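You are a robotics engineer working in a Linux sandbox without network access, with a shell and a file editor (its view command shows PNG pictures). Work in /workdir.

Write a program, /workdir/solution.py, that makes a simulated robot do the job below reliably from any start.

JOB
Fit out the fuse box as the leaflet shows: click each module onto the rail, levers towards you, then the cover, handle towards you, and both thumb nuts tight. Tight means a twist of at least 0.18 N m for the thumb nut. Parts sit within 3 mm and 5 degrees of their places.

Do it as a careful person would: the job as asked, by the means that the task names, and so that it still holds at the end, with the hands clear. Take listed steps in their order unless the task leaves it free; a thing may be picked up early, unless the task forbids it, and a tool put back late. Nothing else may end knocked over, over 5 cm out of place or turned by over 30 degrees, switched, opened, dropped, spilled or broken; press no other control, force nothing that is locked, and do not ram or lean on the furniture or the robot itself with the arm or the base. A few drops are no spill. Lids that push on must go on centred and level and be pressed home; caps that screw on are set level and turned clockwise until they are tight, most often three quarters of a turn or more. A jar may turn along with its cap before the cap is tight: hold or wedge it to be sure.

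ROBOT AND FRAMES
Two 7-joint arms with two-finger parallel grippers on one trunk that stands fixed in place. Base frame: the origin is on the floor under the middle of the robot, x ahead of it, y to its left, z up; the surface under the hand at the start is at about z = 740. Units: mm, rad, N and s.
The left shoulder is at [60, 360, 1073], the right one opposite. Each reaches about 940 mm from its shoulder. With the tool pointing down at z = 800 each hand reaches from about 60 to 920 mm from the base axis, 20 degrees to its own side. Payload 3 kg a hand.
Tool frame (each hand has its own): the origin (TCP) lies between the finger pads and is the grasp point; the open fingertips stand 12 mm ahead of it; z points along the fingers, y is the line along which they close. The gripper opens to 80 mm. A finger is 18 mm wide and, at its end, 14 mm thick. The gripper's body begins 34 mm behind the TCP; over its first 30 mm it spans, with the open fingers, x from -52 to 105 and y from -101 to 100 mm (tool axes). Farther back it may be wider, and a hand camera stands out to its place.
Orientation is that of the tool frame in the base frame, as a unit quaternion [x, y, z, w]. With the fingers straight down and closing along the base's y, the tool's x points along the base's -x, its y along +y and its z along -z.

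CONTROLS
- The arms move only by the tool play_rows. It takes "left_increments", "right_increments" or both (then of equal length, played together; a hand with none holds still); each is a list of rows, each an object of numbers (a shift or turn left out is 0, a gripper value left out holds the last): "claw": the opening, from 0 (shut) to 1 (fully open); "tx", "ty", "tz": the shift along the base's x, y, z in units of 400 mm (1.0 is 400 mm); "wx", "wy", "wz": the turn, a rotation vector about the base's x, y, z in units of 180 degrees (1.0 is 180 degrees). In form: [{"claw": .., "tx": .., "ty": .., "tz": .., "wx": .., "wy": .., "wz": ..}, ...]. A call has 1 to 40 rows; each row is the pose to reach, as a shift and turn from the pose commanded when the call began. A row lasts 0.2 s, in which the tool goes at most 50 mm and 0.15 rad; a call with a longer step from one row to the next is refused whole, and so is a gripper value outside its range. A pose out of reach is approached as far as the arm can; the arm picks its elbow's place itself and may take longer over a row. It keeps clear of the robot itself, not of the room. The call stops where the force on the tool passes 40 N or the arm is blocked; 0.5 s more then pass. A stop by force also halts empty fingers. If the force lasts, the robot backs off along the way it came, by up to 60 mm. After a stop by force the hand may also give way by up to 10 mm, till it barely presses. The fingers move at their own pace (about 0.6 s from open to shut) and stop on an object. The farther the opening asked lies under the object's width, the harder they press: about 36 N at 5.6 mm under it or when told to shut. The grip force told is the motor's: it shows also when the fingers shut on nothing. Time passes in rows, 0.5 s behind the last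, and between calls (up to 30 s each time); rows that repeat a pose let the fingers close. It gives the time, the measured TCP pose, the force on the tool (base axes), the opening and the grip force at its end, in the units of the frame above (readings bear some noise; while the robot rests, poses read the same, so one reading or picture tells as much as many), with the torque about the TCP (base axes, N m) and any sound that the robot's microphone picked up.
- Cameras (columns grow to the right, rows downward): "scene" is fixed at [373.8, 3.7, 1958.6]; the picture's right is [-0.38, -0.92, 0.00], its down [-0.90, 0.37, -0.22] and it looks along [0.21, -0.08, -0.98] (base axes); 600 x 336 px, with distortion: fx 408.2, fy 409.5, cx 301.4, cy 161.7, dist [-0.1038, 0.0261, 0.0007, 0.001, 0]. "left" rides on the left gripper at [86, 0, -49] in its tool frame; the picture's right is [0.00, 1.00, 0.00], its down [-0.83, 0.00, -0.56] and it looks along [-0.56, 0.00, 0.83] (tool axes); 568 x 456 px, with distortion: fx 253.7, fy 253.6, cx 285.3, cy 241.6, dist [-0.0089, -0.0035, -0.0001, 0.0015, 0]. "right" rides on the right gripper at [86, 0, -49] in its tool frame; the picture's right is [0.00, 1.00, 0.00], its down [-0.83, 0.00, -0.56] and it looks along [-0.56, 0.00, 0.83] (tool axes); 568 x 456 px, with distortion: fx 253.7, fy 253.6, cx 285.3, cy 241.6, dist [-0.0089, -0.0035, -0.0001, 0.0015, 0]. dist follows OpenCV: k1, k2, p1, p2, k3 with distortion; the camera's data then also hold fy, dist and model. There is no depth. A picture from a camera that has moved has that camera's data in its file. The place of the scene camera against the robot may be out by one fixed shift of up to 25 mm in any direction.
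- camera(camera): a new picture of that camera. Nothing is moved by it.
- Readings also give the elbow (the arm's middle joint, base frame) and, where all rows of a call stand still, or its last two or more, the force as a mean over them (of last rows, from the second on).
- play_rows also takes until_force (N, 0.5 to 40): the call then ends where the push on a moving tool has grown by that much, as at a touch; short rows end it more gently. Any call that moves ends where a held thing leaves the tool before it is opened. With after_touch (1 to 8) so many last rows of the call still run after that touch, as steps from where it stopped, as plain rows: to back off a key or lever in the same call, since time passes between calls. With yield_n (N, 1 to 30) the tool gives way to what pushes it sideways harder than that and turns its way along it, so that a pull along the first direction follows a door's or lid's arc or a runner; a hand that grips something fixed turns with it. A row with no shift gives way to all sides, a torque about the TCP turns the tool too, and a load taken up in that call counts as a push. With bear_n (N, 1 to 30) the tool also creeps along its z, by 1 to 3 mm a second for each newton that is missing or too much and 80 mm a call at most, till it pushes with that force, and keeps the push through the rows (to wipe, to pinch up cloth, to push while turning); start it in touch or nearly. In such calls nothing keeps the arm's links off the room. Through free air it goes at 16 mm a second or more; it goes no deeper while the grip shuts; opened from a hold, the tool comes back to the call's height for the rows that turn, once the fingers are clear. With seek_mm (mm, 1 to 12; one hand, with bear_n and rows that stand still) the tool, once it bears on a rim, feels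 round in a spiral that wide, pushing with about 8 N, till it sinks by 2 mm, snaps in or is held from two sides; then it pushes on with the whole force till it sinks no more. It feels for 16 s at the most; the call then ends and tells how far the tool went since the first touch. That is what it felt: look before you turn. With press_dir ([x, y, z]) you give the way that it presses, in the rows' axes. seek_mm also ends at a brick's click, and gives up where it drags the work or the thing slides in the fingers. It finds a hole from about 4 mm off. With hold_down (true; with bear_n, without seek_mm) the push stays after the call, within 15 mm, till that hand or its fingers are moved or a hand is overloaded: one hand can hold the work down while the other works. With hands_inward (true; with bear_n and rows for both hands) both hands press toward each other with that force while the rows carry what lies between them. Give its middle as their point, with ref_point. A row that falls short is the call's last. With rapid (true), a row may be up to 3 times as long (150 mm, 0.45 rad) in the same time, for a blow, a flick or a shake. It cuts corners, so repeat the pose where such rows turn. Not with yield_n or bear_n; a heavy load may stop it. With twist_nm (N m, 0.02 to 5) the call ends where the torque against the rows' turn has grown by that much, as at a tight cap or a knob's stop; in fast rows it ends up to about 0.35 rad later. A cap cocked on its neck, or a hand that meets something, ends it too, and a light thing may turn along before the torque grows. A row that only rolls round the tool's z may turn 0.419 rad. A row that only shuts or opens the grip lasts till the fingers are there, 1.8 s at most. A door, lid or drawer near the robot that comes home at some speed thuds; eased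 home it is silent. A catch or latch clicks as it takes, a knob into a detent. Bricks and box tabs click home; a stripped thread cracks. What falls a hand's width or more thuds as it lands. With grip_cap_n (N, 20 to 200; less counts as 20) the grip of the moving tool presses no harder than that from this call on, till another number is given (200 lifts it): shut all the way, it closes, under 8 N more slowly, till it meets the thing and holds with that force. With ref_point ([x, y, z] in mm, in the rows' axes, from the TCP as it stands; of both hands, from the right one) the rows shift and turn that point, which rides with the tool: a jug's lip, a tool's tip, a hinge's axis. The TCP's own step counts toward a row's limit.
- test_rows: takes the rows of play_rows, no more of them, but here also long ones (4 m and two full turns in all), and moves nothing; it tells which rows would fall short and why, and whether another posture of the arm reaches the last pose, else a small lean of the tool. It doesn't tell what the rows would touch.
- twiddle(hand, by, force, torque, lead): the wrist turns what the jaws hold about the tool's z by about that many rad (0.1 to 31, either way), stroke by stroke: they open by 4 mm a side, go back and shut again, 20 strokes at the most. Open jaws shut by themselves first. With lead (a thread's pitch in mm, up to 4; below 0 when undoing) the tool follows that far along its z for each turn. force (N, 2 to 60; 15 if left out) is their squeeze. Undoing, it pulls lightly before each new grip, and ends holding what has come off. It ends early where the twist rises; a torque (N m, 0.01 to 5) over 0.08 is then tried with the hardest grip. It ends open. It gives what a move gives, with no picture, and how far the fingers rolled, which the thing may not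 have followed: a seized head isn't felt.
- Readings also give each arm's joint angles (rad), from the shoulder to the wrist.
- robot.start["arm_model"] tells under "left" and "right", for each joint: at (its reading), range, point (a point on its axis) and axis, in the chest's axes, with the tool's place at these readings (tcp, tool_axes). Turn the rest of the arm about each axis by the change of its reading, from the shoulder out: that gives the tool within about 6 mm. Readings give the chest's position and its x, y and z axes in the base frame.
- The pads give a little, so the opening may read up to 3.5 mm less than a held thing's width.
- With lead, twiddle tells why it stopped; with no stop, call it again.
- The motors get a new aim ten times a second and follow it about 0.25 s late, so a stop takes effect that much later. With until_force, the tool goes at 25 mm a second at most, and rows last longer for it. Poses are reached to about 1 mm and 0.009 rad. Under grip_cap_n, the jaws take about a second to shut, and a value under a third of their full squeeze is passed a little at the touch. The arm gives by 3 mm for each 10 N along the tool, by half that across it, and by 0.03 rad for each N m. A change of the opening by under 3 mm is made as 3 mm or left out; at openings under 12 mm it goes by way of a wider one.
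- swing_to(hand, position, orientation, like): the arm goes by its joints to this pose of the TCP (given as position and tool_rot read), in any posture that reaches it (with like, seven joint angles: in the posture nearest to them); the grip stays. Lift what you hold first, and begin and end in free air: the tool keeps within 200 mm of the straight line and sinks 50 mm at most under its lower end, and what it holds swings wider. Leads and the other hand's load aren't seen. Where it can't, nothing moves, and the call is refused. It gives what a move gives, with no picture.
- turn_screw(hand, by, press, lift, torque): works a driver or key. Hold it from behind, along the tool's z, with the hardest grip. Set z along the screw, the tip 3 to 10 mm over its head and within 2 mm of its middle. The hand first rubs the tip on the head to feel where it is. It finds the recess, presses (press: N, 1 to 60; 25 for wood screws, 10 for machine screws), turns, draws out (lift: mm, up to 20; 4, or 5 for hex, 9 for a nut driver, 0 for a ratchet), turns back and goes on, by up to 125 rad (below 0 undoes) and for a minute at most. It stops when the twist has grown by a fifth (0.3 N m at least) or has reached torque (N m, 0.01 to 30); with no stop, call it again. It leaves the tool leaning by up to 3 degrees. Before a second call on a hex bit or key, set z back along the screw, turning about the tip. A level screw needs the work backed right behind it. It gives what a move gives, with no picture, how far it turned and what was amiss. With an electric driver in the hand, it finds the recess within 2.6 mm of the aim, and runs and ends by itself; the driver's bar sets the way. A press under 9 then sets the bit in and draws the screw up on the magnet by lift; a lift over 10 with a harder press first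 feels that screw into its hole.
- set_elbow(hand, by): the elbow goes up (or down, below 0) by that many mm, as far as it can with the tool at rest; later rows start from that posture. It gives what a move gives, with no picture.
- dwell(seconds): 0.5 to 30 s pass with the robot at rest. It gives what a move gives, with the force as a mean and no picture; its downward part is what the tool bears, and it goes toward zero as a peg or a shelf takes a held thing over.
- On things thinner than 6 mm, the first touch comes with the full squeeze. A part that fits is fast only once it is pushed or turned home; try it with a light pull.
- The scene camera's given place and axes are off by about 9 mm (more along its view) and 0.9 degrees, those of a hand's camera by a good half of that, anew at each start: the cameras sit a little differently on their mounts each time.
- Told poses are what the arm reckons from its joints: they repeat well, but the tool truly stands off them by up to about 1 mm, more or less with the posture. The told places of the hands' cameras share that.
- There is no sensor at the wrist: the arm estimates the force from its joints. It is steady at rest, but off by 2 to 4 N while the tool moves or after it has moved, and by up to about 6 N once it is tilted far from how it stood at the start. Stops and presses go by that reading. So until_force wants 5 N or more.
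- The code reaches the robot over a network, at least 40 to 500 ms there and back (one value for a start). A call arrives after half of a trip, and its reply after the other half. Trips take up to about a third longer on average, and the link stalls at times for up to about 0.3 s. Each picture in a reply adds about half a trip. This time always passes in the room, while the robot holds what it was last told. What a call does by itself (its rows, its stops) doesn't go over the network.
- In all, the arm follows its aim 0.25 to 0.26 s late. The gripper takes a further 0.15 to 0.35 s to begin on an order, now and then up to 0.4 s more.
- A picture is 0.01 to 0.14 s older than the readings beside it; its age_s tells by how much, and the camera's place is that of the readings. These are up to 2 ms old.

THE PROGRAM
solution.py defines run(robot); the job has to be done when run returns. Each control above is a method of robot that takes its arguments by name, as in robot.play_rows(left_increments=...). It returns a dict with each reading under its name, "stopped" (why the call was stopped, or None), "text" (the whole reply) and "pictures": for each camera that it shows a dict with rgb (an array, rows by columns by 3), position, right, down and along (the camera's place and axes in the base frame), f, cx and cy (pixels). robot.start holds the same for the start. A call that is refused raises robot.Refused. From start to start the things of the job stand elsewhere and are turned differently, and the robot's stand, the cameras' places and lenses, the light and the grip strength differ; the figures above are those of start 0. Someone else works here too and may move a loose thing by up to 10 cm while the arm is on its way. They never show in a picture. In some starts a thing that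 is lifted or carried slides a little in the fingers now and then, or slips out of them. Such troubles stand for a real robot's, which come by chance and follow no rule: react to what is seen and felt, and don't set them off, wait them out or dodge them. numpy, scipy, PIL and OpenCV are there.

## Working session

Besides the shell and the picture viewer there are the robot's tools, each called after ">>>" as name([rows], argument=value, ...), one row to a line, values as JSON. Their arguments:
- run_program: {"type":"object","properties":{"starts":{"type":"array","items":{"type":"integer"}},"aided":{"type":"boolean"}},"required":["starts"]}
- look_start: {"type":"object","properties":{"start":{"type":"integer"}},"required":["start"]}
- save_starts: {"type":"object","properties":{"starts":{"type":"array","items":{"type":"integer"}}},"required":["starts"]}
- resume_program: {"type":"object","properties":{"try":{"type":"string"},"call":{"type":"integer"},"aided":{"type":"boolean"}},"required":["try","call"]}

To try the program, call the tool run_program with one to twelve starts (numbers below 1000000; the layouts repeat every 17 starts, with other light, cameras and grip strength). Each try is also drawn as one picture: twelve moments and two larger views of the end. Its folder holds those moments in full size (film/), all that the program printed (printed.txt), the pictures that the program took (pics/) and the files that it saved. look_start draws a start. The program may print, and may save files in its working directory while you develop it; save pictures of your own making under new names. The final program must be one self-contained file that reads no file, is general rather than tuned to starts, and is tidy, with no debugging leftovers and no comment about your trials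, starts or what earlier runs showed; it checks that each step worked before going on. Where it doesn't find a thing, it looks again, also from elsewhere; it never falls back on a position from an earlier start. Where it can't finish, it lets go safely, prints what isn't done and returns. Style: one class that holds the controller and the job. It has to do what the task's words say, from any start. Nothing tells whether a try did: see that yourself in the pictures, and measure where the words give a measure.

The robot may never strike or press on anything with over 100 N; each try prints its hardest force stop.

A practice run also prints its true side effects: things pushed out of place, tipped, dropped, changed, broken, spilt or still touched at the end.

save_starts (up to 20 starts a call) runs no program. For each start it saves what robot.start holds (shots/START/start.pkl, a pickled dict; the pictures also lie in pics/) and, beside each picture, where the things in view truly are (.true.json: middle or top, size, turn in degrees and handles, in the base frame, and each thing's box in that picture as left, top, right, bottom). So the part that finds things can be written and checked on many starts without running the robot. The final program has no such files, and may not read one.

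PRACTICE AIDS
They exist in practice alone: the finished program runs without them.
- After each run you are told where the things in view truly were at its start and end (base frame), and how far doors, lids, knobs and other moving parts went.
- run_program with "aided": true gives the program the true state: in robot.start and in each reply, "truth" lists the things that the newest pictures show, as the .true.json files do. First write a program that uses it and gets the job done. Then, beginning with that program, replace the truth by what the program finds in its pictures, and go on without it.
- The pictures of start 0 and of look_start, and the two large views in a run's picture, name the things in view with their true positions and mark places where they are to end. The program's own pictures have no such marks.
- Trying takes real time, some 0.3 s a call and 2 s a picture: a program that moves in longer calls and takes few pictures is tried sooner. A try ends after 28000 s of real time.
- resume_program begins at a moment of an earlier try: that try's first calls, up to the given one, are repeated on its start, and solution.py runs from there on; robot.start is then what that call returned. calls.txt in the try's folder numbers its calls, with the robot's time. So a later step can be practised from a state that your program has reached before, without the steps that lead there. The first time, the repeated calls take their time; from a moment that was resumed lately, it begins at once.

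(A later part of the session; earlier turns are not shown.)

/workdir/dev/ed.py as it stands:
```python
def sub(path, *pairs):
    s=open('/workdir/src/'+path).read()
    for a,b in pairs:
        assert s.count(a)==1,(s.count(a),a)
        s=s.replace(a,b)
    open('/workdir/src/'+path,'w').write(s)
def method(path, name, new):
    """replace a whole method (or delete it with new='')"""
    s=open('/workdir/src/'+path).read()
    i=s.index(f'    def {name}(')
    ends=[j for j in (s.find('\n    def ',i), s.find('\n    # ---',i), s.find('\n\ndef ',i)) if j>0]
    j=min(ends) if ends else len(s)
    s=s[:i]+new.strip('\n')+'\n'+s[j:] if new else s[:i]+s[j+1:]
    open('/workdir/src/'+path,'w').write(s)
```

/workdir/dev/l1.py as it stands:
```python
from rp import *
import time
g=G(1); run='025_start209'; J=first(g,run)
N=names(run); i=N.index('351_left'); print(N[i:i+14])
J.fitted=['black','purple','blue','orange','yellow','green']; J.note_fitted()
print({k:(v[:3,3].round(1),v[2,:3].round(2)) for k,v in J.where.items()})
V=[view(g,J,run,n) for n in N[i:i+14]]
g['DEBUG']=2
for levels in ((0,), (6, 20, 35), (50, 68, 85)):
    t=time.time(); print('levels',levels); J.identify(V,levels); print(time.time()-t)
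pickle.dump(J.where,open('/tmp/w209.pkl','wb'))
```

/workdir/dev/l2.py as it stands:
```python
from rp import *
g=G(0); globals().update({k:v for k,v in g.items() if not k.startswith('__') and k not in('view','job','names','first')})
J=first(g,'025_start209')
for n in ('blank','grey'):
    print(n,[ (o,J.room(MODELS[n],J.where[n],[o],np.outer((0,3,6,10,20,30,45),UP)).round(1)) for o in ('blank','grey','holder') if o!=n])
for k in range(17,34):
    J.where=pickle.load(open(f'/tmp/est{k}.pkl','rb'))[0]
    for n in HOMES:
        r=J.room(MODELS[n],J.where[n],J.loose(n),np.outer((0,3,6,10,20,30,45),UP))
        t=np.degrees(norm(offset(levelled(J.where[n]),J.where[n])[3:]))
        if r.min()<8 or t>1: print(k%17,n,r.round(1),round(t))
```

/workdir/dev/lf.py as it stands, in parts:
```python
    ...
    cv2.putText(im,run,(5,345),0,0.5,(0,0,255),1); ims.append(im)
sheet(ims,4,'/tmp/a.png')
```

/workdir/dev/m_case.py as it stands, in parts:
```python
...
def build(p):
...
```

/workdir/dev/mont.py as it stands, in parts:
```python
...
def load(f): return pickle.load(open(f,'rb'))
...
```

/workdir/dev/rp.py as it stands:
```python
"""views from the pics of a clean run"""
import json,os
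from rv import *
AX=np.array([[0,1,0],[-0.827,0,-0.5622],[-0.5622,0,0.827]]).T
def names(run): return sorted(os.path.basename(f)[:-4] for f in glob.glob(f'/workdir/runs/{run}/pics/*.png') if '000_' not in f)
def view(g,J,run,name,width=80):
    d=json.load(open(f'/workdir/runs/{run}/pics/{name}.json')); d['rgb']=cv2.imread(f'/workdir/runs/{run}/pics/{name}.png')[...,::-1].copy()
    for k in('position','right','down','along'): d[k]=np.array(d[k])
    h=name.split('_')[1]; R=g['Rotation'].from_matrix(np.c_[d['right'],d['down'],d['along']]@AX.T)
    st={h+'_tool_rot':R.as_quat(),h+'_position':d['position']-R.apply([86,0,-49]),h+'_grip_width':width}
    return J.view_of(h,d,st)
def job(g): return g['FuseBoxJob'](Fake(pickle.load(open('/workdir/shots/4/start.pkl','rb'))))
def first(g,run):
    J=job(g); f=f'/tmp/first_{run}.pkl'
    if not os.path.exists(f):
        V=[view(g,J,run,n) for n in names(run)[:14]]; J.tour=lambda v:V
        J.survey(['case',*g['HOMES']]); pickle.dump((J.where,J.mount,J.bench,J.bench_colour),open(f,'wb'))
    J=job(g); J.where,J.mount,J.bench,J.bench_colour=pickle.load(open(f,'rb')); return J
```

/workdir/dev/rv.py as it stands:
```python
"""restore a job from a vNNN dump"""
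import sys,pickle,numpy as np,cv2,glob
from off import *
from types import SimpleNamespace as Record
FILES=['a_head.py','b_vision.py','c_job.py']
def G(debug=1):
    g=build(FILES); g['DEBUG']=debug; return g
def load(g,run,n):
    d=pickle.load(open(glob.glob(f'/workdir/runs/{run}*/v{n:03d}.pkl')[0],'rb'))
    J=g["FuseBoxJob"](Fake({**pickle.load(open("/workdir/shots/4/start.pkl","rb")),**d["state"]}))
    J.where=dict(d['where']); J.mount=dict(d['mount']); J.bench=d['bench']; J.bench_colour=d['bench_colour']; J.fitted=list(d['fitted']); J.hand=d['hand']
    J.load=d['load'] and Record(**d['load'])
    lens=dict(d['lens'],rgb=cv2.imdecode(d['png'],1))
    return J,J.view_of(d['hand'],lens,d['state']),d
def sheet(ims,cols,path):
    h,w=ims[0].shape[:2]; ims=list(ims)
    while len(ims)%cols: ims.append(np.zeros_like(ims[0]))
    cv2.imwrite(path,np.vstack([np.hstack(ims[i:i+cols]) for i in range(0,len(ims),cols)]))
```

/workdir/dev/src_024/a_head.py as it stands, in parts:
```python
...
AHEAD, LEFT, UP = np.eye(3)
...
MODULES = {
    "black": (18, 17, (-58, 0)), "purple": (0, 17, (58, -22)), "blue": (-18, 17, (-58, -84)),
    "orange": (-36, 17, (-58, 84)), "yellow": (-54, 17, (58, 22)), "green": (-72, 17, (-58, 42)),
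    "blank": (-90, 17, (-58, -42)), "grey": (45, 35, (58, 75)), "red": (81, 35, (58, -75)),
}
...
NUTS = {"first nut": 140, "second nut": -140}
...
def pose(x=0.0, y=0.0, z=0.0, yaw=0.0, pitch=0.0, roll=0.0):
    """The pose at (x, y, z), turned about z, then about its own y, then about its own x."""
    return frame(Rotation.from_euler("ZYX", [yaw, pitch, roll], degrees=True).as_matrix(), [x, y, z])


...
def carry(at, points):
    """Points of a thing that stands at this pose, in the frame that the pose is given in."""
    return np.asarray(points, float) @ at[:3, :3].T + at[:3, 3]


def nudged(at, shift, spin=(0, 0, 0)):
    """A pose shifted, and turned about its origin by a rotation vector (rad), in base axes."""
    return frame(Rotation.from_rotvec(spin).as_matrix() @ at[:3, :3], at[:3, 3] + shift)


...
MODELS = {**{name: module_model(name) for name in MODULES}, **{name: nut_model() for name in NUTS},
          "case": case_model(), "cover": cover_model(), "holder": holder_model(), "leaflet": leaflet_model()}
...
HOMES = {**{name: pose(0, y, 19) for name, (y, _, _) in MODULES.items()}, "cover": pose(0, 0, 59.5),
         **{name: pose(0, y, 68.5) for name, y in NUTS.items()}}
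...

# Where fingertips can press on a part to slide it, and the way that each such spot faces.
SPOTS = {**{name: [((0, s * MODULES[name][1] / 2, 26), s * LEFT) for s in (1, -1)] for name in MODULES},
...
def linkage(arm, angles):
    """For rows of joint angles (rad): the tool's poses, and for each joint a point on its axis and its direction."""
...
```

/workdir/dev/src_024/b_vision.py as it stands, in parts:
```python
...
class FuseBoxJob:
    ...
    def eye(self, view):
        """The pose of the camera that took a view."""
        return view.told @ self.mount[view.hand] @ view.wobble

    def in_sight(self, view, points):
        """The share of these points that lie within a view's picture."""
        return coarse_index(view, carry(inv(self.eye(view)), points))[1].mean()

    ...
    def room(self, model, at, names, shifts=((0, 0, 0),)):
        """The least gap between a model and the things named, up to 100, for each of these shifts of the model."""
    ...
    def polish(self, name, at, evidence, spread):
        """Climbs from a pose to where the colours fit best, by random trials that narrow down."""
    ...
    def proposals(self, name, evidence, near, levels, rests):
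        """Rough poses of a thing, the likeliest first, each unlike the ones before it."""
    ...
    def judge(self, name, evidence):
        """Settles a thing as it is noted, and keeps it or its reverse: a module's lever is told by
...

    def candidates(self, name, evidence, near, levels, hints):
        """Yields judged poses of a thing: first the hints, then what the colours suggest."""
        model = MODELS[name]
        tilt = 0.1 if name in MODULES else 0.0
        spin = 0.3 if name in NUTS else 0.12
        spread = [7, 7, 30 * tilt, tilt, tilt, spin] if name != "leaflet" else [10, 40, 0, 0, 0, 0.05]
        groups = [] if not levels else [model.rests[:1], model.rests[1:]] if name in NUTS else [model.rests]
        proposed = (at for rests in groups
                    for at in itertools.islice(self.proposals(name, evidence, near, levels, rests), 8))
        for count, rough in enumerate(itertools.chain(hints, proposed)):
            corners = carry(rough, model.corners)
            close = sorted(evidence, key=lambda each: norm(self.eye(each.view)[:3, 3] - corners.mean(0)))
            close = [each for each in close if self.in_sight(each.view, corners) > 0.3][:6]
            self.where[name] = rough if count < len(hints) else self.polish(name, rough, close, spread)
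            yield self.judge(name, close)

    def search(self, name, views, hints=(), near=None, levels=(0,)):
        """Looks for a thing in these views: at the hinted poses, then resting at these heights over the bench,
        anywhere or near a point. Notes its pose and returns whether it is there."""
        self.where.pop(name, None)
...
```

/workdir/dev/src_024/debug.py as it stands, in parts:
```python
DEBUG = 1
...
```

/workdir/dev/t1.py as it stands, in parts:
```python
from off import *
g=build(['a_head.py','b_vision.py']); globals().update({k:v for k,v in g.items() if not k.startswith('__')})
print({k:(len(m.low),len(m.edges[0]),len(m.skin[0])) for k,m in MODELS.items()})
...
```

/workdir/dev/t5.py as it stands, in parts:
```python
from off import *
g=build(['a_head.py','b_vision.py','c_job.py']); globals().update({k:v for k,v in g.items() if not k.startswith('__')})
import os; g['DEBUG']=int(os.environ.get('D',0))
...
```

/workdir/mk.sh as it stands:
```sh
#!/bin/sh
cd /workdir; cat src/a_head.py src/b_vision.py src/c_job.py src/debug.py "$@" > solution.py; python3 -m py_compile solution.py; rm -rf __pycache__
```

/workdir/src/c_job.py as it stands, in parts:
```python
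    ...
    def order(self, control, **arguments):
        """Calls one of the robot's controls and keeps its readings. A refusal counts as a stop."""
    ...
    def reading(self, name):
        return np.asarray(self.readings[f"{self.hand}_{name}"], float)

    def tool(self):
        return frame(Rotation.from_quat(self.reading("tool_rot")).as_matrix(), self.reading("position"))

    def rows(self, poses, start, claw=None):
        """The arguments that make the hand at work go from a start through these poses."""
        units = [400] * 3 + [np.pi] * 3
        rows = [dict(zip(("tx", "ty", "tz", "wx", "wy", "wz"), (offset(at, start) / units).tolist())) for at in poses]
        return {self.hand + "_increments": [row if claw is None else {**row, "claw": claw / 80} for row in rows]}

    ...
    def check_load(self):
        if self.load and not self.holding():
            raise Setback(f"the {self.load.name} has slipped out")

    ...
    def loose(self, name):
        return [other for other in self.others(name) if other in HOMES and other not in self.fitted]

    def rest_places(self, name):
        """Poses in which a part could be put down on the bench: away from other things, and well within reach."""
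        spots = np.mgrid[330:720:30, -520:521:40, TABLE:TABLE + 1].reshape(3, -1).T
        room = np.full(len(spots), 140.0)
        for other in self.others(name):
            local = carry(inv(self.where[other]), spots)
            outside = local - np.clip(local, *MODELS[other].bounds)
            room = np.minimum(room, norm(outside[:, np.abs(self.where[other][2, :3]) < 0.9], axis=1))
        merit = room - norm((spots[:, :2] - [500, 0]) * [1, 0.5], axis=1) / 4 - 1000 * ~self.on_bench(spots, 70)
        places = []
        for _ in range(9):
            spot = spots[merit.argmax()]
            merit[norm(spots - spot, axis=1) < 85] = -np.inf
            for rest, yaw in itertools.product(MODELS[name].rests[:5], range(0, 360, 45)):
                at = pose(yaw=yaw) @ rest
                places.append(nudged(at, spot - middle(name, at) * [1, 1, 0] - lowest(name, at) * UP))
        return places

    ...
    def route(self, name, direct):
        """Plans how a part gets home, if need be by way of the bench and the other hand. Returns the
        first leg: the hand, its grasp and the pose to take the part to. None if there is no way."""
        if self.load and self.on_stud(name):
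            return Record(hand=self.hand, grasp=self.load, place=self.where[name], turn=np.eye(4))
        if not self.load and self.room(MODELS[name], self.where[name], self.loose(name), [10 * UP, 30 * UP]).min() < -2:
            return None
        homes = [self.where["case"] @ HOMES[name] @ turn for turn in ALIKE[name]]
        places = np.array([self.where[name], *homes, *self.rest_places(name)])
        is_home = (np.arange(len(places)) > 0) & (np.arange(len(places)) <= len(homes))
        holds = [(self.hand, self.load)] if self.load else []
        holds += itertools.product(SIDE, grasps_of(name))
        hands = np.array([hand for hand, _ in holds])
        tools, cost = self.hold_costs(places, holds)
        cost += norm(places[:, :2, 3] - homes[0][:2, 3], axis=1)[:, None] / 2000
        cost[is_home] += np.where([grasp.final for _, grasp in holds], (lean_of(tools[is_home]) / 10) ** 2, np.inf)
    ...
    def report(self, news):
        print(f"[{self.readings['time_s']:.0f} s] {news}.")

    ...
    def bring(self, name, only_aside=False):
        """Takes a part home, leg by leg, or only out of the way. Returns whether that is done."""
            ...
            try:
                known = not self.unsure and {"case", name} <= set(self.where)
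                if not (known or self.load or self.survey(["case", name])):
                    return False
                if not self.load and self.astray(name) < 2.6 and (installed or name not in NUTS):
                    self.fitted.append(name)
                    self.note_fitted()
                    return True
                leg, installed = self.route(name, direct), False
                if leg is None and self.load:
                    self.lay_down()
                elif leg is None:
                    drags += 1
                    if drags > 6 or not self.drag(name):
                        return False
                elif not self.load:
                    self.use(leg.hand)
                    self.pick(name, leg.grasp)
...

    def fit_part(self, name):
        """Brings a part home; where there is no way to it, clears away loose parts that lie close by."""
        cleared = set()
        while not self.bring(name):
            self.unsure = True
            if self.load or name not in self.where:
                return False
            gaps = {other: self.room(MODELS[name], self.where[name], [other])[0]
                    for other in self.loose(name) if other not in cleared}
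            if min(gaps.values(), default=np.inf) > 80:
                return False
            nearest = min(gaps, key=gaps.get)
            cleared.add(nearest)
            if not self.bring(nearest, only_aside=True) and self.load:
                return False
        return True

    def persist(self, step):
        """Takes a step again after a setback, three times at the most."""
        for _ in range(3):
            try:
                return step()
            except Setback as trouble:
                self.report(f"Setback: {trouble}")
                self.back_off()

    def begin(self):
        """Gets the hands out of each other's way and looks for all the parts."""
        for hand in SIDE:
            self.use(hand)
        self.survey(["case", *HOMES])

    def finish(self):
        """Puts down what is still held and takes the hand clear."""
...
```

```bash
cd /workdir/dev; export OMP_NUM_THREADS=1 OPENBLAS_NUM_THREADS=1; ls /tmp/*.pkl | head -60; cat > l3.py <<'EOF'
from rp import *
g=G(0); run='025_start209'; J=first(g,run)
N=names(run); i=N.index('351_left')
ims=[]
for n in N[i:i+14]:
    v=view(g,J,run,n); p=g['carry'](np.linalg.inv(J.eye(v)),np.array([611,308,766.]))
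    u,w=g['project'](v.lens,p).astype(int)
    if 40<u<528 and 40<w<416 and p[2]>0:
        im=cv2.copyMakeBorder(v.lens['rgb'][...,::-1].copy(),100,100,100,100,cv2.BORDER_CONSTANT)[w+20:w+180,u+20:u+180]
        im=cv2.resize(im,None,fx=3,fy=3,interpolation=cv2.INTER_CUBIC); cv2.putText(im,n,(5,20),0,0.7,(0,0,255),2); ims.append(im)
sheet(ims,3,'/tmp/a.png'); print(len(ims))
EOF
python3 l3.py
```

```text
/tmp/case_cam.pkl
/tmp/case_tool.pkl
/tmp/est17.pkl
/tmp/est18.pkl
/tmp/est19.pkl
/tmp/est20.pkl
/tmp/est21.pkl
/tmp/est22.pkl
/tmp/est23.pkl
/tmp/est24.pkl
/tmp/est25.pkl
/tmp/est26.pkl
/tmp/est27.pkl
/tmp/est28.pkl
/tmp/est29.pkl
/tmp/est30.pkl
/tmp/est31.pkl
/tmp/est32.pkl
/tmp/est33.pkl
/tmp/first_025_start209.pkl
/tmp/gt17.pkl
/tmp/gt18.pkl
/tmp/gt19.pkl
/tmp/gt20.pkl
/tmp/gt21.pkl
/tmp/gt22.pkl
/tmp/gt23.pkl
/tmp/gt24.pkl
/tmp/gt25.pkl
/tmp/gt26.pkl
/tmp/gt27.pkl
/tmp/gt28.pkl
/tmp/gt29.pkl
/tmp/gt30.pkl
/tmp/gt31.pkl
/tmp/gt32.pkl
/tmp/gt33.pkl
/tmp/nutitems.pkl
/tmp/stat17.pkl
/tmp/stat18.pkl
/tmp/w209.pkl
5
```

View /tmp/a.png

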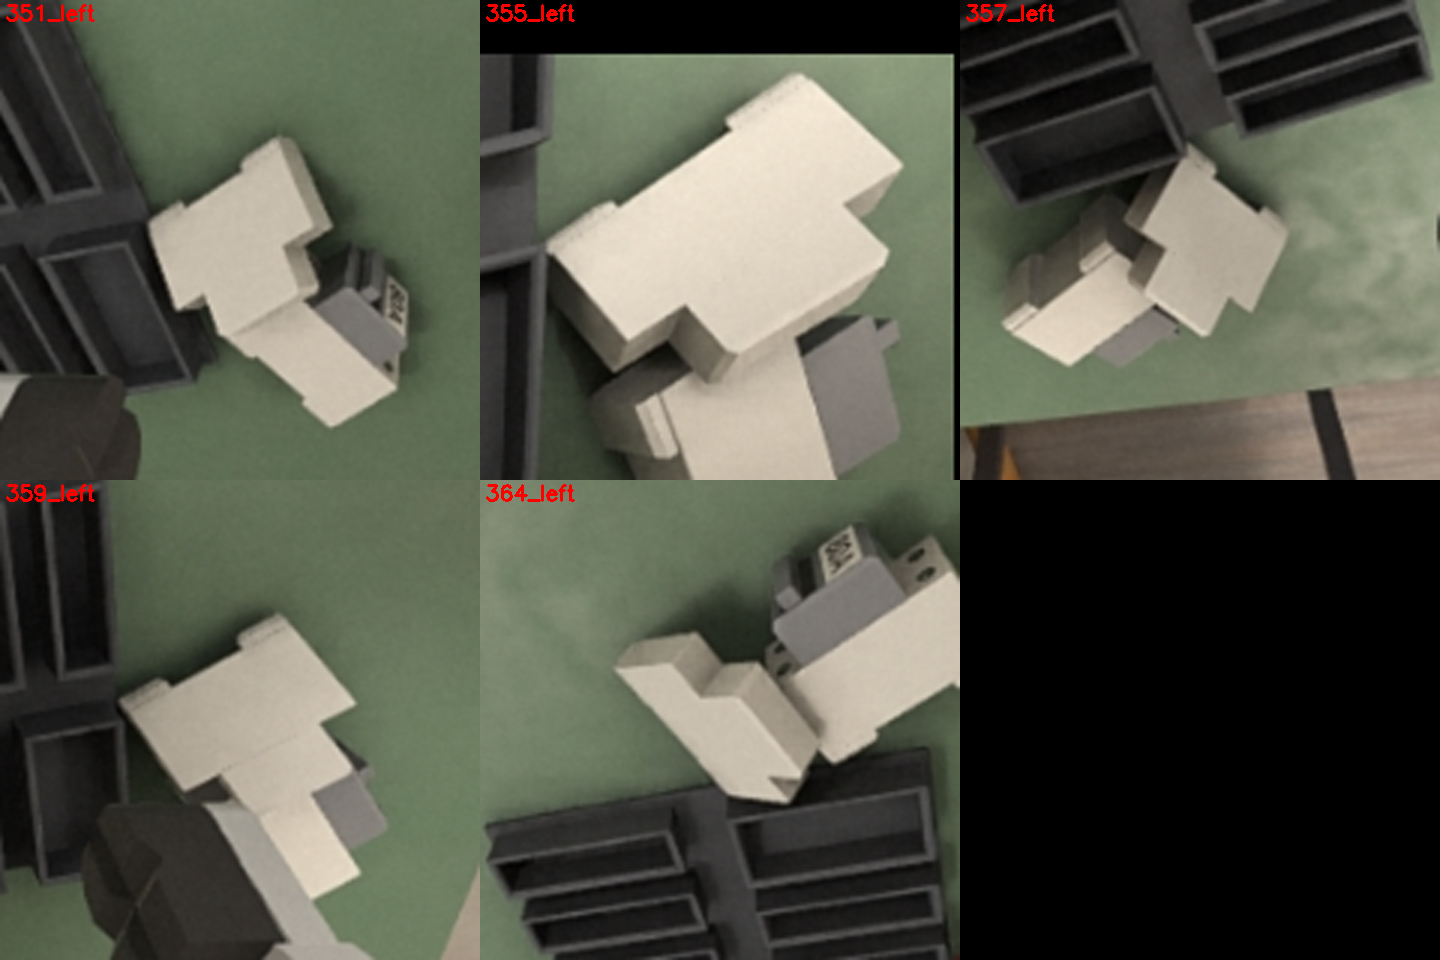

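```bash
cd /workdir/dev; export OMP_NUM_THREADS=1 OPENBLAS_NUM_THREADS=1; python3 - <<'EOF'
from ed import *
sub('a_head.py',
('''# Where fingertips can press on a part''','''# Ways in which a module can lean against something.
LEANS = [pose(pitch=pitch, roll=roll) for pitch, step in ((0, 30), (30, 30), (60, 60))
         for roll in range(0, 360, step) if pitch or roll % 90]

# Where fingertips can press on a part'''))
method('b_vision.py','candidates','''
    def candidates(self, name, evidence, near, levels, hints):
        """Yields judged poses of a thing: first the hints, then what the colours suggest, last askew."""
        model = MODELS[name]
        if name in MODULES:
            groups = [(model.rests, [7, 7, 3, 0.1, 0.1, 0.12]), (LEANS, [7, 7, 5, 0.15, 0.15, 0.15])]
        elif name in NUTS:
            groups = [(rests, [7, 7, 0, 0, 0, 0.3]) for rests in (model.rests[:1], model.rests[1:])]
        else:
            groups = [(model.rests, [10, 40, 0, 0, 0, 0.05] if name == "leaflet" else [7, 7, 0, 0, 0, 0.12])]
        proposed = ((at, spread) for rests, spread in groups if levels
                    for at in itertools.islice(self.proposals(name, evidence, near, levels, rests), 8))
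        for rough, spread in itertools.chain(((at, None) for at in hints), proposed):
            corners = carry(rough, model.corners)
            close = sorted(evidence, key=lambda each: norm(self.eye(each.view)[:3, 3] - corners.mean(0)))
            close = [each for each in close if self.in_sight(each.view, corners) > 0.3][:6]
            self.where[name] = self.polish(name, rough, close, spread) if spread else rough
            yield self.judge(name, close)
''')
EOF
time python3 l1.py 2>&1 | tail -80
```

```text
['351_left', '353_left', '355_left', '357_left', '359_left', '361_left', '364_left', '367_right', '369_right', '371_right', '373_right', '375_right', '377_right', '379_right']
{'case': (array([ 675.9, -169.7,  740. ]), array([0., 0., 1.])), 'leaflet': (array([ 876.3, -169.5,  740. ]), array([-0.5 , -0.  ,  0.87])), 'cover': (array([ 804. , -593.9,  740. ]), array([0., 0., 1.])), 'purple': (array([ 675.9, -169.7,  759. ]), array([0., 0., 1.])), 'blue': (array([ 675.9, -187.7,  759. ]), array([0., 0., 1.])), 'orange': (array([ 675.9, -205.7,  758.9]), array([0., 0., 1.])), 'yellow': (array([ 675.9, -223.7,  758.9]), array([0., 0., 1.])), 'green': (array([ 675.9, -241.7,  758.9]), array([0., 0., 1.])), 'red': (array([809.7, 132.1, 757.3]), array([ 0.01, -1.  ,  0.06])), 'holder': (array([619.6, 155.7, 739.9]), array([0., 0., 1.])), 'black': (array([ 675.8, -151.7,  759. ]), array([0., 0., 1.])), 'grey': (array([681.9, 312.6, 766.3]), array([-0.22, -0.97,  0.  ])), 'blank': (array([626.7, 302.5, 752.5]), array([ 0.08,  1.  , -0.01])), 'first nut': (array([ 520.9, -355.1,  739.8]), array([-0., -0.,  1.])), 'second nut': (array([ 438.5, -382.9,  739.8]), array([0., 0., 1.]))}
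levels (0,)
      cand assembly 0.87 0.58 False [ 675.9  -169.65  740.1 ] [-0. -0.  1.] 0
    found assembly 0.87 0.58 [ 675.9 -169.6  740.1] [-0. -0.  1.] 0 of 1
      cand leaflet 0.68 0.32 False [ 876.47 -168.    740.05] [-0.5   0.    0.87] 0
    found leaflet 0.68 0.32 [ 876.5 -168.   740.1] [-0.5   0.    0.87] 0 of 1
      cand cover 0.9 0.94 False [ 803.81 -593.68  740.23] [0. 0. 1.] -64
    found cover 0.9 0.94 [ 803.8 -593.7  740.2] [0. 0. 1.] -64 of 1
      cand red 0.96 0.76 False [809.79 131.97 757.14] [ 0.   -1.    0.07] 105
    found red 0.96 0.76 [809.8 132.  757.1] [ 0.   -1.    0.07] 105 of 1
      cand holder 0.74 0.93 False [619.72 155.86 739.76] [0. 0. 1.] 13
    found holder 0.74 0.93 [619.7 155.9 739.8] [0. 0. 1.] 13 of 1
      cand grey 0.42 0.48 False [680.97 311.18 759.84] [ 0.07  1.   -0.02] -143
      cand grey 0.31 -0.85 False [660.07 246.16 743.3 ] [-0.    0.09  1.  ] 14
      cand blank 0.13 0.1 False [626.74 304.49 746.33] [0.08 1.   0.04] -82
      cand blank 0.37 -0.88 False [572.29 104.69 748.  ] [0.01 0.06 1.  ] 12
      cand first nut 0.97 0.76 False [ 520.77 -355.    739.8 ] [ 0. -0.  1.] -31
    found first nut 0.97 0.76 [ 520.8 -355.   739.8] [ 0. -0.  1.] -31 of 1
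      cand second nut 0.94 0.69 False [ 438.37 -382.8   739.81] [-0.  0.  1.] -158
    found second nut 0.94 0.69 [ 438.4 -382.8  739.8] [-0.  0.  1.] -158 of 1
      cand grey 0.32 -0.84 False [659.93 245.85 743.17] [-0.01  0.08  1.  ] 13
      cand blank 0.37 -0.88 False [572.29 104.69 748.  ] [0.01 0.06 1.  ] 12
      cand grey 0.32 -0.84 False [659.93 245.85 743.17] [-0.01  0.08  1.  ] 13
      cand grey 0.32 -0.84 False [659.93 245.85 743.17] [-0.01  0.08  1.  ] 13
      cand grey 0.78 0.59 False [687.87 316.68 757.52] [-0. -1.  0.] 38
      cand grey 0.78 0.59 False [687.87 316.69 757.52] [-0. -1.  0.] 38
    found grey 0.78 0.59 [687.9 316.7 757.5] [-0. -1.  0.] 38 of 3
      cand blank 0.37 -0.88 False [572.29 104.69 748.  ] [0.01 0.06 1.  ] 12
      cand blank 0.33 0.73 True [588.56 292.26 750.39] [0.03 0.98 0.2 ] 124
      cand blank 0.95 0.83 False [591.   294.13 744.41] [ 0.   -0.76  0.65] -55
    found blank 0.95 0.83 [591.  294.1 744.4] [ 0.   -0.76  0.65] -55 of 3
12.324057579040527
levels (6, 20, 35)
      cand assembly 0.87 0.58 False [ 675.9  -169.65  740.1 ] [-0. -0.  1.] 0
    found assembly 0.87 0.58 [ 675.9 -169.6  740.1] [-0. -0.  1.] 0 of 1
      cand leaflet 0.68 0.32 False [ 876.47 -167.99  740.05] [-0.5   0.    0.87] 0
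    found leaflet 0.68 0.32 [ 876.5 -168.   740.1] [-0.5   0.    0.87] 0 of 1
      cand cover 0.9 0.94 False [ 803.81 -593.68  740.23] [0. 0. 1.] -64
    found cover 0.9 0.94 [ 803.8 -593.7  740.2] [0. 0. 1.] -64 of 1
      cand red 0.96 0.76 False [809.79 131.96 757.14] [ 0.   -1.    0.07] 105
    found red 0.96 0.76 [809.8 132.  757.1] [ 0.   -1.    0.07] 105 of 1
      cand holder 0.74 0.93 False [619.72 155.86 739.76] [0. 0. 1.] 13
    found holder 0.74 0.93 [619.7 155.9 739.8] [0. 0. 1.] 13 of 1
      cand first nut 0.97 0.75 False [ 520.77 -354.99  739.8 ] [ 0. -0.  1.] -31
    found first nut 0.97 0.75 [ 520.8 -355.   739.8] [ 0. -0.  1.] -31 of 1
      cand second nut 0.95 0.67 False [ 438.37 -382.79  739.81] [-0.  0.  1.] -153
    found second nut 0.95 0.67 [ 438.4 -382.8  739.8] [-0.  0.  1.] -153 of 1
      cand grey 0.94 0.55 False [687.86 316.69 757.52] [-0. -1.  0.] 38
    found grey 0.94 0.55 [687.9 316.7 757.5] [-0. -1.  0.] 38 of 1
      cand blank 0.95 0.83 False [591.01 294.13 744.4 ] [ 0.   -0.76  0.65] -55
    found blank 0.95 0.83 [591.  294.1 744.4] [ 0.   -0.76  0.65] -55 of 1
5.915766000747681
levels (50, 68, 85)
      cand assembly 0.87 0.58 False [ 675.9  -169.65  740.1 ] [-0. -0.  1.] 0
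    found assembly 0.87 0.58 [ 675.9 -169.6  740.1] [-0. -0.  1.] 0 of 1
      cand leaflet 0.68 0.32 False [ 876.48 -167.99  740.05] [-0.5   0.    0.87] 0
    found leaflet 0.68 0.32 [ 876.5 -168.   740.1] [-0.5   0.    0.87] 0 of 1
      cand cover 0.9 0.94 False [ 803.81 -593.68  740.23] [0. 0. 1.] -64
    found cover 0.9 0.94 [ 803.8 -593.7  740.2] [0. 0. 1.] -64 of 1
      cand red 0.96 0.76 False [809.79 131.97 757.15] [ 0.   -1.    0.07] 105
    found red 0.96 0.76 [809.8 132.  757.1] [ 0.   -1.    0.07] 105 of 1
      cand holder 0.74 0.93 False [619.72 155.86 739.76] [0. 0. 1.] 13
    found holder 0.74 0.93 [619.7 155.9 739.8] [0. 0. 1.] 13 of 1
      cand first nut 0.97 0.75 False [ 520.77 -354.99  739.8 ] [ 0. -0.  1.] -32
    found first nut 0.97 0.75 [ 520.8 -355.   739.8] [ 0. -0.  1.] -32 of 1
      cand second nut 0.95 0.67 False [ 438.36 -382.81  739.81] [-0.  0.  1.] -149
    found second nut 0.95 0.67 [ 438.4 -382.8  739.8] [-0.  0.  1.] -149 of 1
      cand grey 0.94 0.55 False [687.86 316.69 757.52] [-0. -1.  0.] 38
    found grey 0.94 0.55 [687.9 316.7 757.5] [-0. -1.  0.] 38 of 1
      cand blank 0.95 0.83 False [591.01 294.13 744.4 ] [ 0.   -0.76  0.65] -55
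    found blank 0.95 0.83 [591.  294.1 744.4] [ 0.   -0.76  0.65] -55 of 1
5.948580980300903
real	0m25.065s
user	0m23.847s
sys	0m0.843s
```

```bash
cd /workdir/dev; export OMP_NUM_THREADS=1 OPENBLAS_NUM_THREADS=1; python3 l2.py; cat > l4.py <<'EOF'
from rp import *
g=build(FILES+['debug.py']); g['DEBUG']=1; globals().update({k:v for k,v in g.items() if not k.startswith('__') and k not in('view','job','names','first')})
J=first(g,'025_start209'); J.fitted=['black','purple','blue','orange','yellow','green']; J.hand='left'
J.where=pickle.load(open('/tmp/w209.pkl','rb'))
for n in ('blank','grey'):
    print(n,[ (o,J.room(MODELS[n],J.where[n],[o],np.outer((0,3,6,10,20,30,45),UP)).round(1)) for o in ('blank','grey','holder') if o!=n])
    print(J.route(n,True) is None)
EOF
python3 l4.py; grep -n "" /workdir/runs/025_start209/calls.txt | sed -n '335,356p' | cut -c1-200
```

```text
blank [('grey', array([-0.3, -1.7, -1.9, -2.3, -2.4, -1.1,  1.8])), ('holder', array([ 1.1,  4.1,  5.1,  5.1,  5.1, 13.6, 28.5]))]
grey [('blank', array([-0.3,  1.9,  4.8,  8.1, 17.8, 27.6, 42.2])), ('holder', array([20.9, 23.1, 24.1, 24.1, 26.3, 34.1, 47.4]))]
1 black [24.3 24.3 24.3 24.4 24.6 24.7 24.9] 1
1 blue [35.7 35.7 35.7 35.7 35.6 35.6 35.5] 2
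1 yellow [26.4 26.4 26.5 26.5 26.7 26.8 27. ] 2
3 black [24.  24.1 24.2 24.3 24.5 24.7 25.1] 1
3 yellow [25.7 25.7 25.8 25.8 25.8 25.9 26. ] 2
4 yellow [25.6 25.7 25.7 25.8 25.9 26.1 26.3] 1
5 black [24.5 24.6 24.6 24.8 25.  25.3 25.7] 2
5 blue [45.4 45.4 45.5 45.6 45.8 46.  46.4] 1
5 orange [14.  14.2 14.5 14.8 15.7 16.9 23.6] 1
5 yellow [25.9 26.  26.1 26.2 26.5 26.7 27.1] 2
5 blank [-0.5 -1.7 -2.  -2.3 -2.5 -1.2  1.6] 5
5 grey [-0.5  1.9  4.8  8.  17.7 27.5 42.1] 13
5 red [15.  15.  15.  15.  15.1 15.1 15.2] 3
6 black [24.3 24.3 24.3 24.3 24.3 24.3 24.2] 1
7 black [23.6 23.7 23.8 24.  24.3 24.7 25.2] 2
7 purple [25.2 25.2 25.3 25.4 25.7 25.9 26.3] 1
7 orange [21.3 21.3 21.4 21.5 21.7 21.9 22.3] 3
7 yellow [25.2 25.3 25.4 25.5 25.8 26.1 26.5] 2
7 green [21.3 21.4 21.5 21.7 22.3 22.8 23.6] 1
8 red [49.2 49.3 49.3 49.3 49.4 49.5 49.7] 6
10 black [24.6 24.6 24.7 24.7 24.9 25.1 25.4] 1
10 yellow [26.3 26.4 26.5 26.6 26.9 27.2 27.6] 2
12 red [31.9 31.9 31.9 31.9 32.  32.1 32.2] 5
13 purple [26.  26.  26.1 26.2 26.3 26.3 26.3] 1
15 blue [45.  45.  45.1 45.2 45.4 45.7 46. ] 1
blank [('grey', array([ 0.4,  2.6,  4.9,  8. , 15.6, 23.2, 34.6])), ('holder', array([ 0.7,  1.6,  2.5,  4.5,  7.5, 10.5, 21.5]))]
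  plan blank weighed (38, 4) cpu 2
      0 left part [591. 294. 744.] [ 0.  -0.8  0.6] grip [ 0.  -6.3 63.7] w 45 lean 25 yaw -145 posture [ 561.   58. -111.] cost 0.62
      5 left part [450. -80. 740.] [0. 0. 1.] grip [ 0.  -6.3 63.7] w 45 lean 25 yaw 0 posture [575.  60.  76.] cost 0.49
      5 right part [450. -80. 740.] [0. 0. 1.] grip [ 0. -3. 61.] w 45 lean 0 yaw -180 posture [ 400.   20. -100.] cost 0.3
      1 right part [ 676. -260.  759.] [-0. -0.  1.] grip [ 0. -3. 61.] w 45 lean 0 yaw -270 posture [538.  36. -36.] cost 0.41
False
grey [('blank', array([ 0.4, -1.9, -4.2, -6.2, -7.7, -7.7, -3.9])), ('holder', array([21.5, 21.5, 21.5, 21.5, 21.5, 25. , 28. ]))]
True
335:335 532.2 s camera
336:336 535.2 s swing_to
337:337 535.4 s camera
338:338 538.2 s swing_to
339:339 538.4 s camera
340:340 571.6 s swing_to
341:341 571.8 s camera
342:342 575.2 s swing_to
343:343 575.4 s camera
344:344 577.2 s swing_to
345:345 577.4 s camera
346:346 580.3 s swing_to
347:347 580.5 s camera
348:348 583.2 s swing_to
349:349 583.4 s camera
350:350 586.4 s swing_to
351:351 586.6 s camera
352:352 589.6 s swing_to
353:353 589.8 s camera
354:354 593.3 s swing_to
355:355 594.9 s swing_to
356:356 595.1 s camera
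```

```bash
cd /workdir/dev; export OMP_NUM_THREADS=1 OPENBLAS_NUM_THREADS=1; python3 - <<'EOF'
from ed import *
sub('c_job.py',
('''        if not self.load and self.room(MODELS[name], self.where[name], self.loose(name), [10 * UP, 30 * UP]).min() < -2:
            return None
''',''),
('''    def rest_places(self, name):''','''    def burdens(self, name):
        """The loose parts that rest on this one, so that it would run into them if it were lifted."""
        gaps = {other: self.room(MODELS[name], self.where[name], [other], np.outer((0, 10, 30), UP))
                for other in self.loose(name)}
        return [other for other, (now, *lifted) in gaps.items() if min(lifted) < min(now - 1, 0.5)]

    def rest_places(self, name):'''),
('''                leg, installed = self.route(name, direct), False
''','''                if not self.load and any(name not in self.burdens(other) for other in self.burdens(name)):
                    return False
                leg, installed = self.route(name, direct), False
'''))
method('c_job.py','fit_part','''
    def fit_part(self, name):
        """Brings a part home; where there is no way to it, clears away loose parts that lie on it or close by."""
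        cleared = set()
        while not self.bring(name):
            if self.load or name not in self.where:
                return False
            gaps = {other: self.room(MODELS[name], self.where[name], [other])[0] - 10 * (other in self.burdens(name))
                    for other in self.loose(name) if other not in cleared}
            if min(gaps.values(), default=np.inf) > 80:
                return False
            nearest = min(gaps, key=gaps.get)
            cleared.add(nearest)
            if not self.bring(nearest, only_aside=True) and self.load:
                return False
            self.unsure = True
        return True

    def fit_all(self, names):
        """Fits these parts; one that fails twice waits till the others are out of the way. Returns whether all are in."""
        for name, _ in itertools.product([*names, *names], range(2)):
            if name in self.fitted:
                continue
            if DEBUG: print("==", name, self.readings["time_s"])
            if self.fit_part(name):
                self.report(f"Fitted: {name}")
                continue
            self.unsure = True
            self.persist(self.lay_down)
            if self.load:
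                break
        return set(names) <= set(self.fitted)
''')
EOF
grep -n "def lay_down" -A10 ../src/c_job.py; tail -32 ../src/c_job.py
```

```text
485:    def lay_down(self):
486-        """Lowers the held part, just as it hangs, onto a free spot of the bench."""
487-        name = self.load.name
488-        spot = max((middle(name, at) for at in self.rest_places(name)), key=lambda spot: spot[1] * SIDE[self.hand] > 0)
489-        self.travel(nudged(raised(self.tool()), (spot - middle(name, self.where[name])) * [1, 1, 0]))
490-        self.feel_to(nudged(self.tool(), (TABLE - self.tool()[2, 3]) * UP))
491-        self.let_go()
492-        self.unsure = True
493-
494-    def drag(self, name):
495-        """Slides a part under the fingertips towards where it can be taken. Returns whether there was a way to try."""
            try:
                return step()
            except Setback as trouble:
                self.report(f"Setback: {trouble}")
                self.back_off()

    def begin(self):
        """Gets the hands out of each other's way and looks for all the parts."""
        for hand in SIDE:
            self.use(hand)
        self.survey(["case", *HOMES])

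    def finish(self):
        """Puts down what is still held and takes the hand clear."""
        if self.load:
            self.lay_down()
        self.park()

    def run(self):
        self.persist(self.begin)
        for name in HOMES:
            if DEBUG: print("==", name, self.readings["time_s"])
            if not (self.fit_part(name) or self.fit_part(name)):
                break
            self.report(f"Fitted: {name}")
        self.persist(self.finish)
        missing = [name for name in HOMES if name not in self.fitted]
        self.report(f"Not fitted: {', '.join(missing)}" if missing else "The fuse box is fitted out")


def run(robot):
    FuseBoxJob(robot).run()
```

```bash
cd /workdir/dev; export OMP_NUM_THREADS=1 OPENBLAS_NUM_THREADS=1; python3 - <<'EOF'
from ed import *
sub('c_job.py',
('''                if not self.load and any(name not in self.burdens(other) for other in self.burdens(name)):
                    return False
''',''),
('''        """Lowers the held part, just as it hangs, onto a free spot of the bench."""
        name = self.load.name
''','''        """Lowers what the hand holds, just as it hangs, onto a free spot of the bench."""
        if not self.load:
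            return
        name = self.load.name
'''))
method('c_job.py','burdens','''
    def rests_on(self, upper, lower):
        """Whether the lower part, if it were lifted, would run into the upper one."""
        if not {upper, lower} <= set(self.where):
            return False
        now, *lifted = self.room(MODELS[lower], self.where[lower], [upper], np.outer((0, 10, 30), UP))
        return min(lifted) < min(now - 1, 0.5)
''')
method('c_job.py','fit_part','''
    def fit_part(self, name):
        """Clears away what lies on a part and brings it home; where there is no way, also what lies close by."""
        for other in self.loose(name):
            if self.rests_on(other, name) and not self.bring(other, only_aside=True) and self.load:
                return False
        cleared = set()
        while not self.bring(name):
            self.unsure = True
            if self.load or name not in self.where:
                return False
            gaps = {other: self.room(MODELS[name], self.where[name], [other])[0]
                    for other in self.loose(name) if other not in cleared}
            if min(gaps.values(), default=np.inf) > 80:
                return False
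            nearest = min(gaps, key=gaps.get)
            cleared.add(nearest)
            if not self.bring(nearest, only_aside=True) and self.load:
                return False
        return True
''')
method('c_job.py','fit_all','''
    def fit_all(self, names):
        """Fits these parts, and returns whether all are in. One that fails twice waits till the others are done."""
        for name, _ in itertools.product([*names, *names], range(2)):
            if name not in self.fitted and not self.load:
                if DEBUG: print("==", name, self.readings["time_s"])
                self.report(f"{'Fitted' if self.fit_part(name) else 'No success with'}: {name}")
                self.persist(self.lay_down)
        return set(names) <= set(self.fitted)
''')
method('c_job.py','finish','')
method('c_job.py','run','''
    def run(self):
        self.persist(self.begin)
        for stage in (MODULES, ["cover"], NUTS):
            if not self.fit_all(stage):
                break
        self.persist(self.park)
        missing = [name for name in HOMES if name not in self.fitted]
        self.report(f"Not fitted: {', '.join(missing)}" if missing else "The fuse box is fitted out")
''')
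EOF
tail -62 ../src/c_job.py; time python3 dry.py 22 17 2>&1 | grep -v Fitted
```

```text
            except Setback as trouble:
                self.report(f"Setback: {trouble}")
                self.back_off()
                self.unsure, setbacks, direct = True, setbacks + 1, not (self.load or only_aside)
        return False

    def fit_part(self, name):
        """Clears away what lies on a part and brings it home; where there is no way, also what lies close by."""
        for other in self.loose(name):
            if self.rests_on(other, name) and not self.bring(other, only_aside=True) and self.load:
                return False
        cleared = set()
        while not self.bring(name):
            self.unsure = True
            if self.load or name not in self.where:
                return False
            gaps = {other: self.room(MODELS[name], self.where[name], [other])[0]
                    for other in self.loose(name) if other not in cleared}
            if min(gaps.values(), default=np.inf) > 80:
                return False
            nearest = min(gaps, key=gaps.get)
            cleared.add(nearest)
            if not self.bring(nearest, only_aside=True) and self.load:
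                return False
        return True

    def fit_all(self, names):
        """Fits these parts, and returns whether all are in. One that fails twice waits till the others are done."""
        for name, _ in itertools.product([*names, *names], range(2)):
            if name not in self.fitted and not self.load:
                if DEBUG: print("==", name, self.readings["time_s"])
                self.report(f"{'Fitted' if self.fit_part(name) else 'No success with'}: {name}")
                self.persist(self.lay_down)
        return set(names) <= set(self.fitted)

    def persist(self, step):
        """Takes a step again after a setback, three times at the most."""
        for _ in range(3):
            try:
                return step()
            except Setback as trouble:
                self.report(f"Setback: {trouble}")
                self.back_off()

    def begin(self):
        """Gets the hands out of each other's way and looks for all the parts."""
        for hand in SIDE:
            self.use(hand)
        self.survey(["case", *HOMES])

    def run(self):
        self.persist(self.begin)
        for stage in (MODULES, ["cover"], NUTS):
            if not self.fit_all(stage):
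                break
        self.persist(self.park)
        missing = [name for name in HOMES if name not in self.fitted]
        self.report(f"Not fitted: {', '.join(missing)}" if missing else "The fuse box is fitted out")


def run(robot):
    FuseBoxJob(robot).run()
[541 s] The fuse box is fitted out.
5 cpu 19 sim 541 bla:r45/2 pur:l45/1 pur:r45/0 blu:r45/1 ora:r45/1 yel:l45/2 yel:r45/0 gre:r45/1 gre:l45/29 via via bla:l45/14 via via bla:r45/0 gre:r45/0 red:l45/10 via via red:l45/0 cov:r14/0 via via fir:r25/0 sec:r25/0
[545 s] The fuse box is fitted out.
0 cpu 19 sim 545 bla:r45/1 pur:l45/0 pur:r45/0 blu:r45/0 ora:r45/12 yel:l45/0 yel:r45/0 gre:r45/0 bla:l45/0 bla:l45/13 via via bla:r45/0 gre:l45/13 REFUSED via via gre:r45/0 red:l45/1 cov:r14/0 fir:r25/0 sec:r25/0
real	0m39.412s
user	0m37.344s
sys	0m1.993s
```

```bash
cd /workdir; cat > dev/stress.py <<'EOF'


# ---- practice harness: lets parts go on purpose, to exercise the recovery
TIME_LIMIT = 2200
_S = {}


def _wants(job, where):
    if "rng" not in _S:
        _S["rng"] = rng = np.random.default_rng(int(abs(job.robot.start["left_position"][0]) * 10 + job.robot.start["pictures"]["scene"]["f"] * 100))
        _S["plan"] = {name: rng.choice(["lift", "swing", "swing", "none"]) for name in HOMES}
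        _S["plan"]["cover"] = rng.choice(["lift", "swing", "none", "none"])
        print("STRESS PLAN", _S["plan"])
    if job.load and _S["plan"].get(job.load.name) == where and job.load.name not in job.fitted:
        if where == "swing" and _S["rng"].random() < 0.35:
            return False
        del _S["plan"][job.load.name]
        return True


def _release(job):
    print("STRESS DROP", job.load.name, job.tool()[:3, 3], "t", job.readings["time_s"])
    job.order("play_rows", **job.rows([job.tool()] * 3, job.tool(), job.load.width + 10))
    job.check_load()


_swing, _move, _pick = FuseBoxJob.swing, FuseBoxJob.move, FuseBoxJob.pick


def swing(self, end, angles, splits=3):
    if splits == 3 and _wants(self, "swing"):
        line = np.linspace(self.reading("joint angles"), angles, 13)
        i = _S["rng"].integers(2, 13)
        _swing(self, linkage(self.arms[self.hand], line)[0][i], line[i])
        _release(self)
    return _swing(self, end, angles, splits)


def move(self, *stops, **kw):
    if _S.get("picking") and self.load and _wants(self, "lift"):
        _move(self, nudged(self.tool(), _S["rng"].uniform(0.05, 1) * (stops[-1][:3, 3] - self.tool()[:3, 3])))
        _release(self)
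    return _move(self, *stops, **kw)


def pick(self, name, grasp):
    _S["picking"] = True
    try:
        return _pick(self, name, grasp)
    finally:
        _S["picking"] = False


FuseBoxJob.swing, FuseBoxJob.move, FuseBoxJob.pick = swing, move, pick
EOF
./mk.sh dev/stress.py; python3 - <<'EOF'
import pickle
s=pickle.load(open('/workdir/shots/4/start.pkl','rb')); print(s['pictures']['scene'].keys())
EOF
df -h /workdir | tail -1; du -sh runs
```

```text
dict_keys(['position', 'right', 'down', 'along', 'f', 'cx', 'cy', 'fy', 'dist', 'model', 'age_s', 'rgb'])
/dev/vda        252G  3.8G   78G   5% /
2.2G	runs
```

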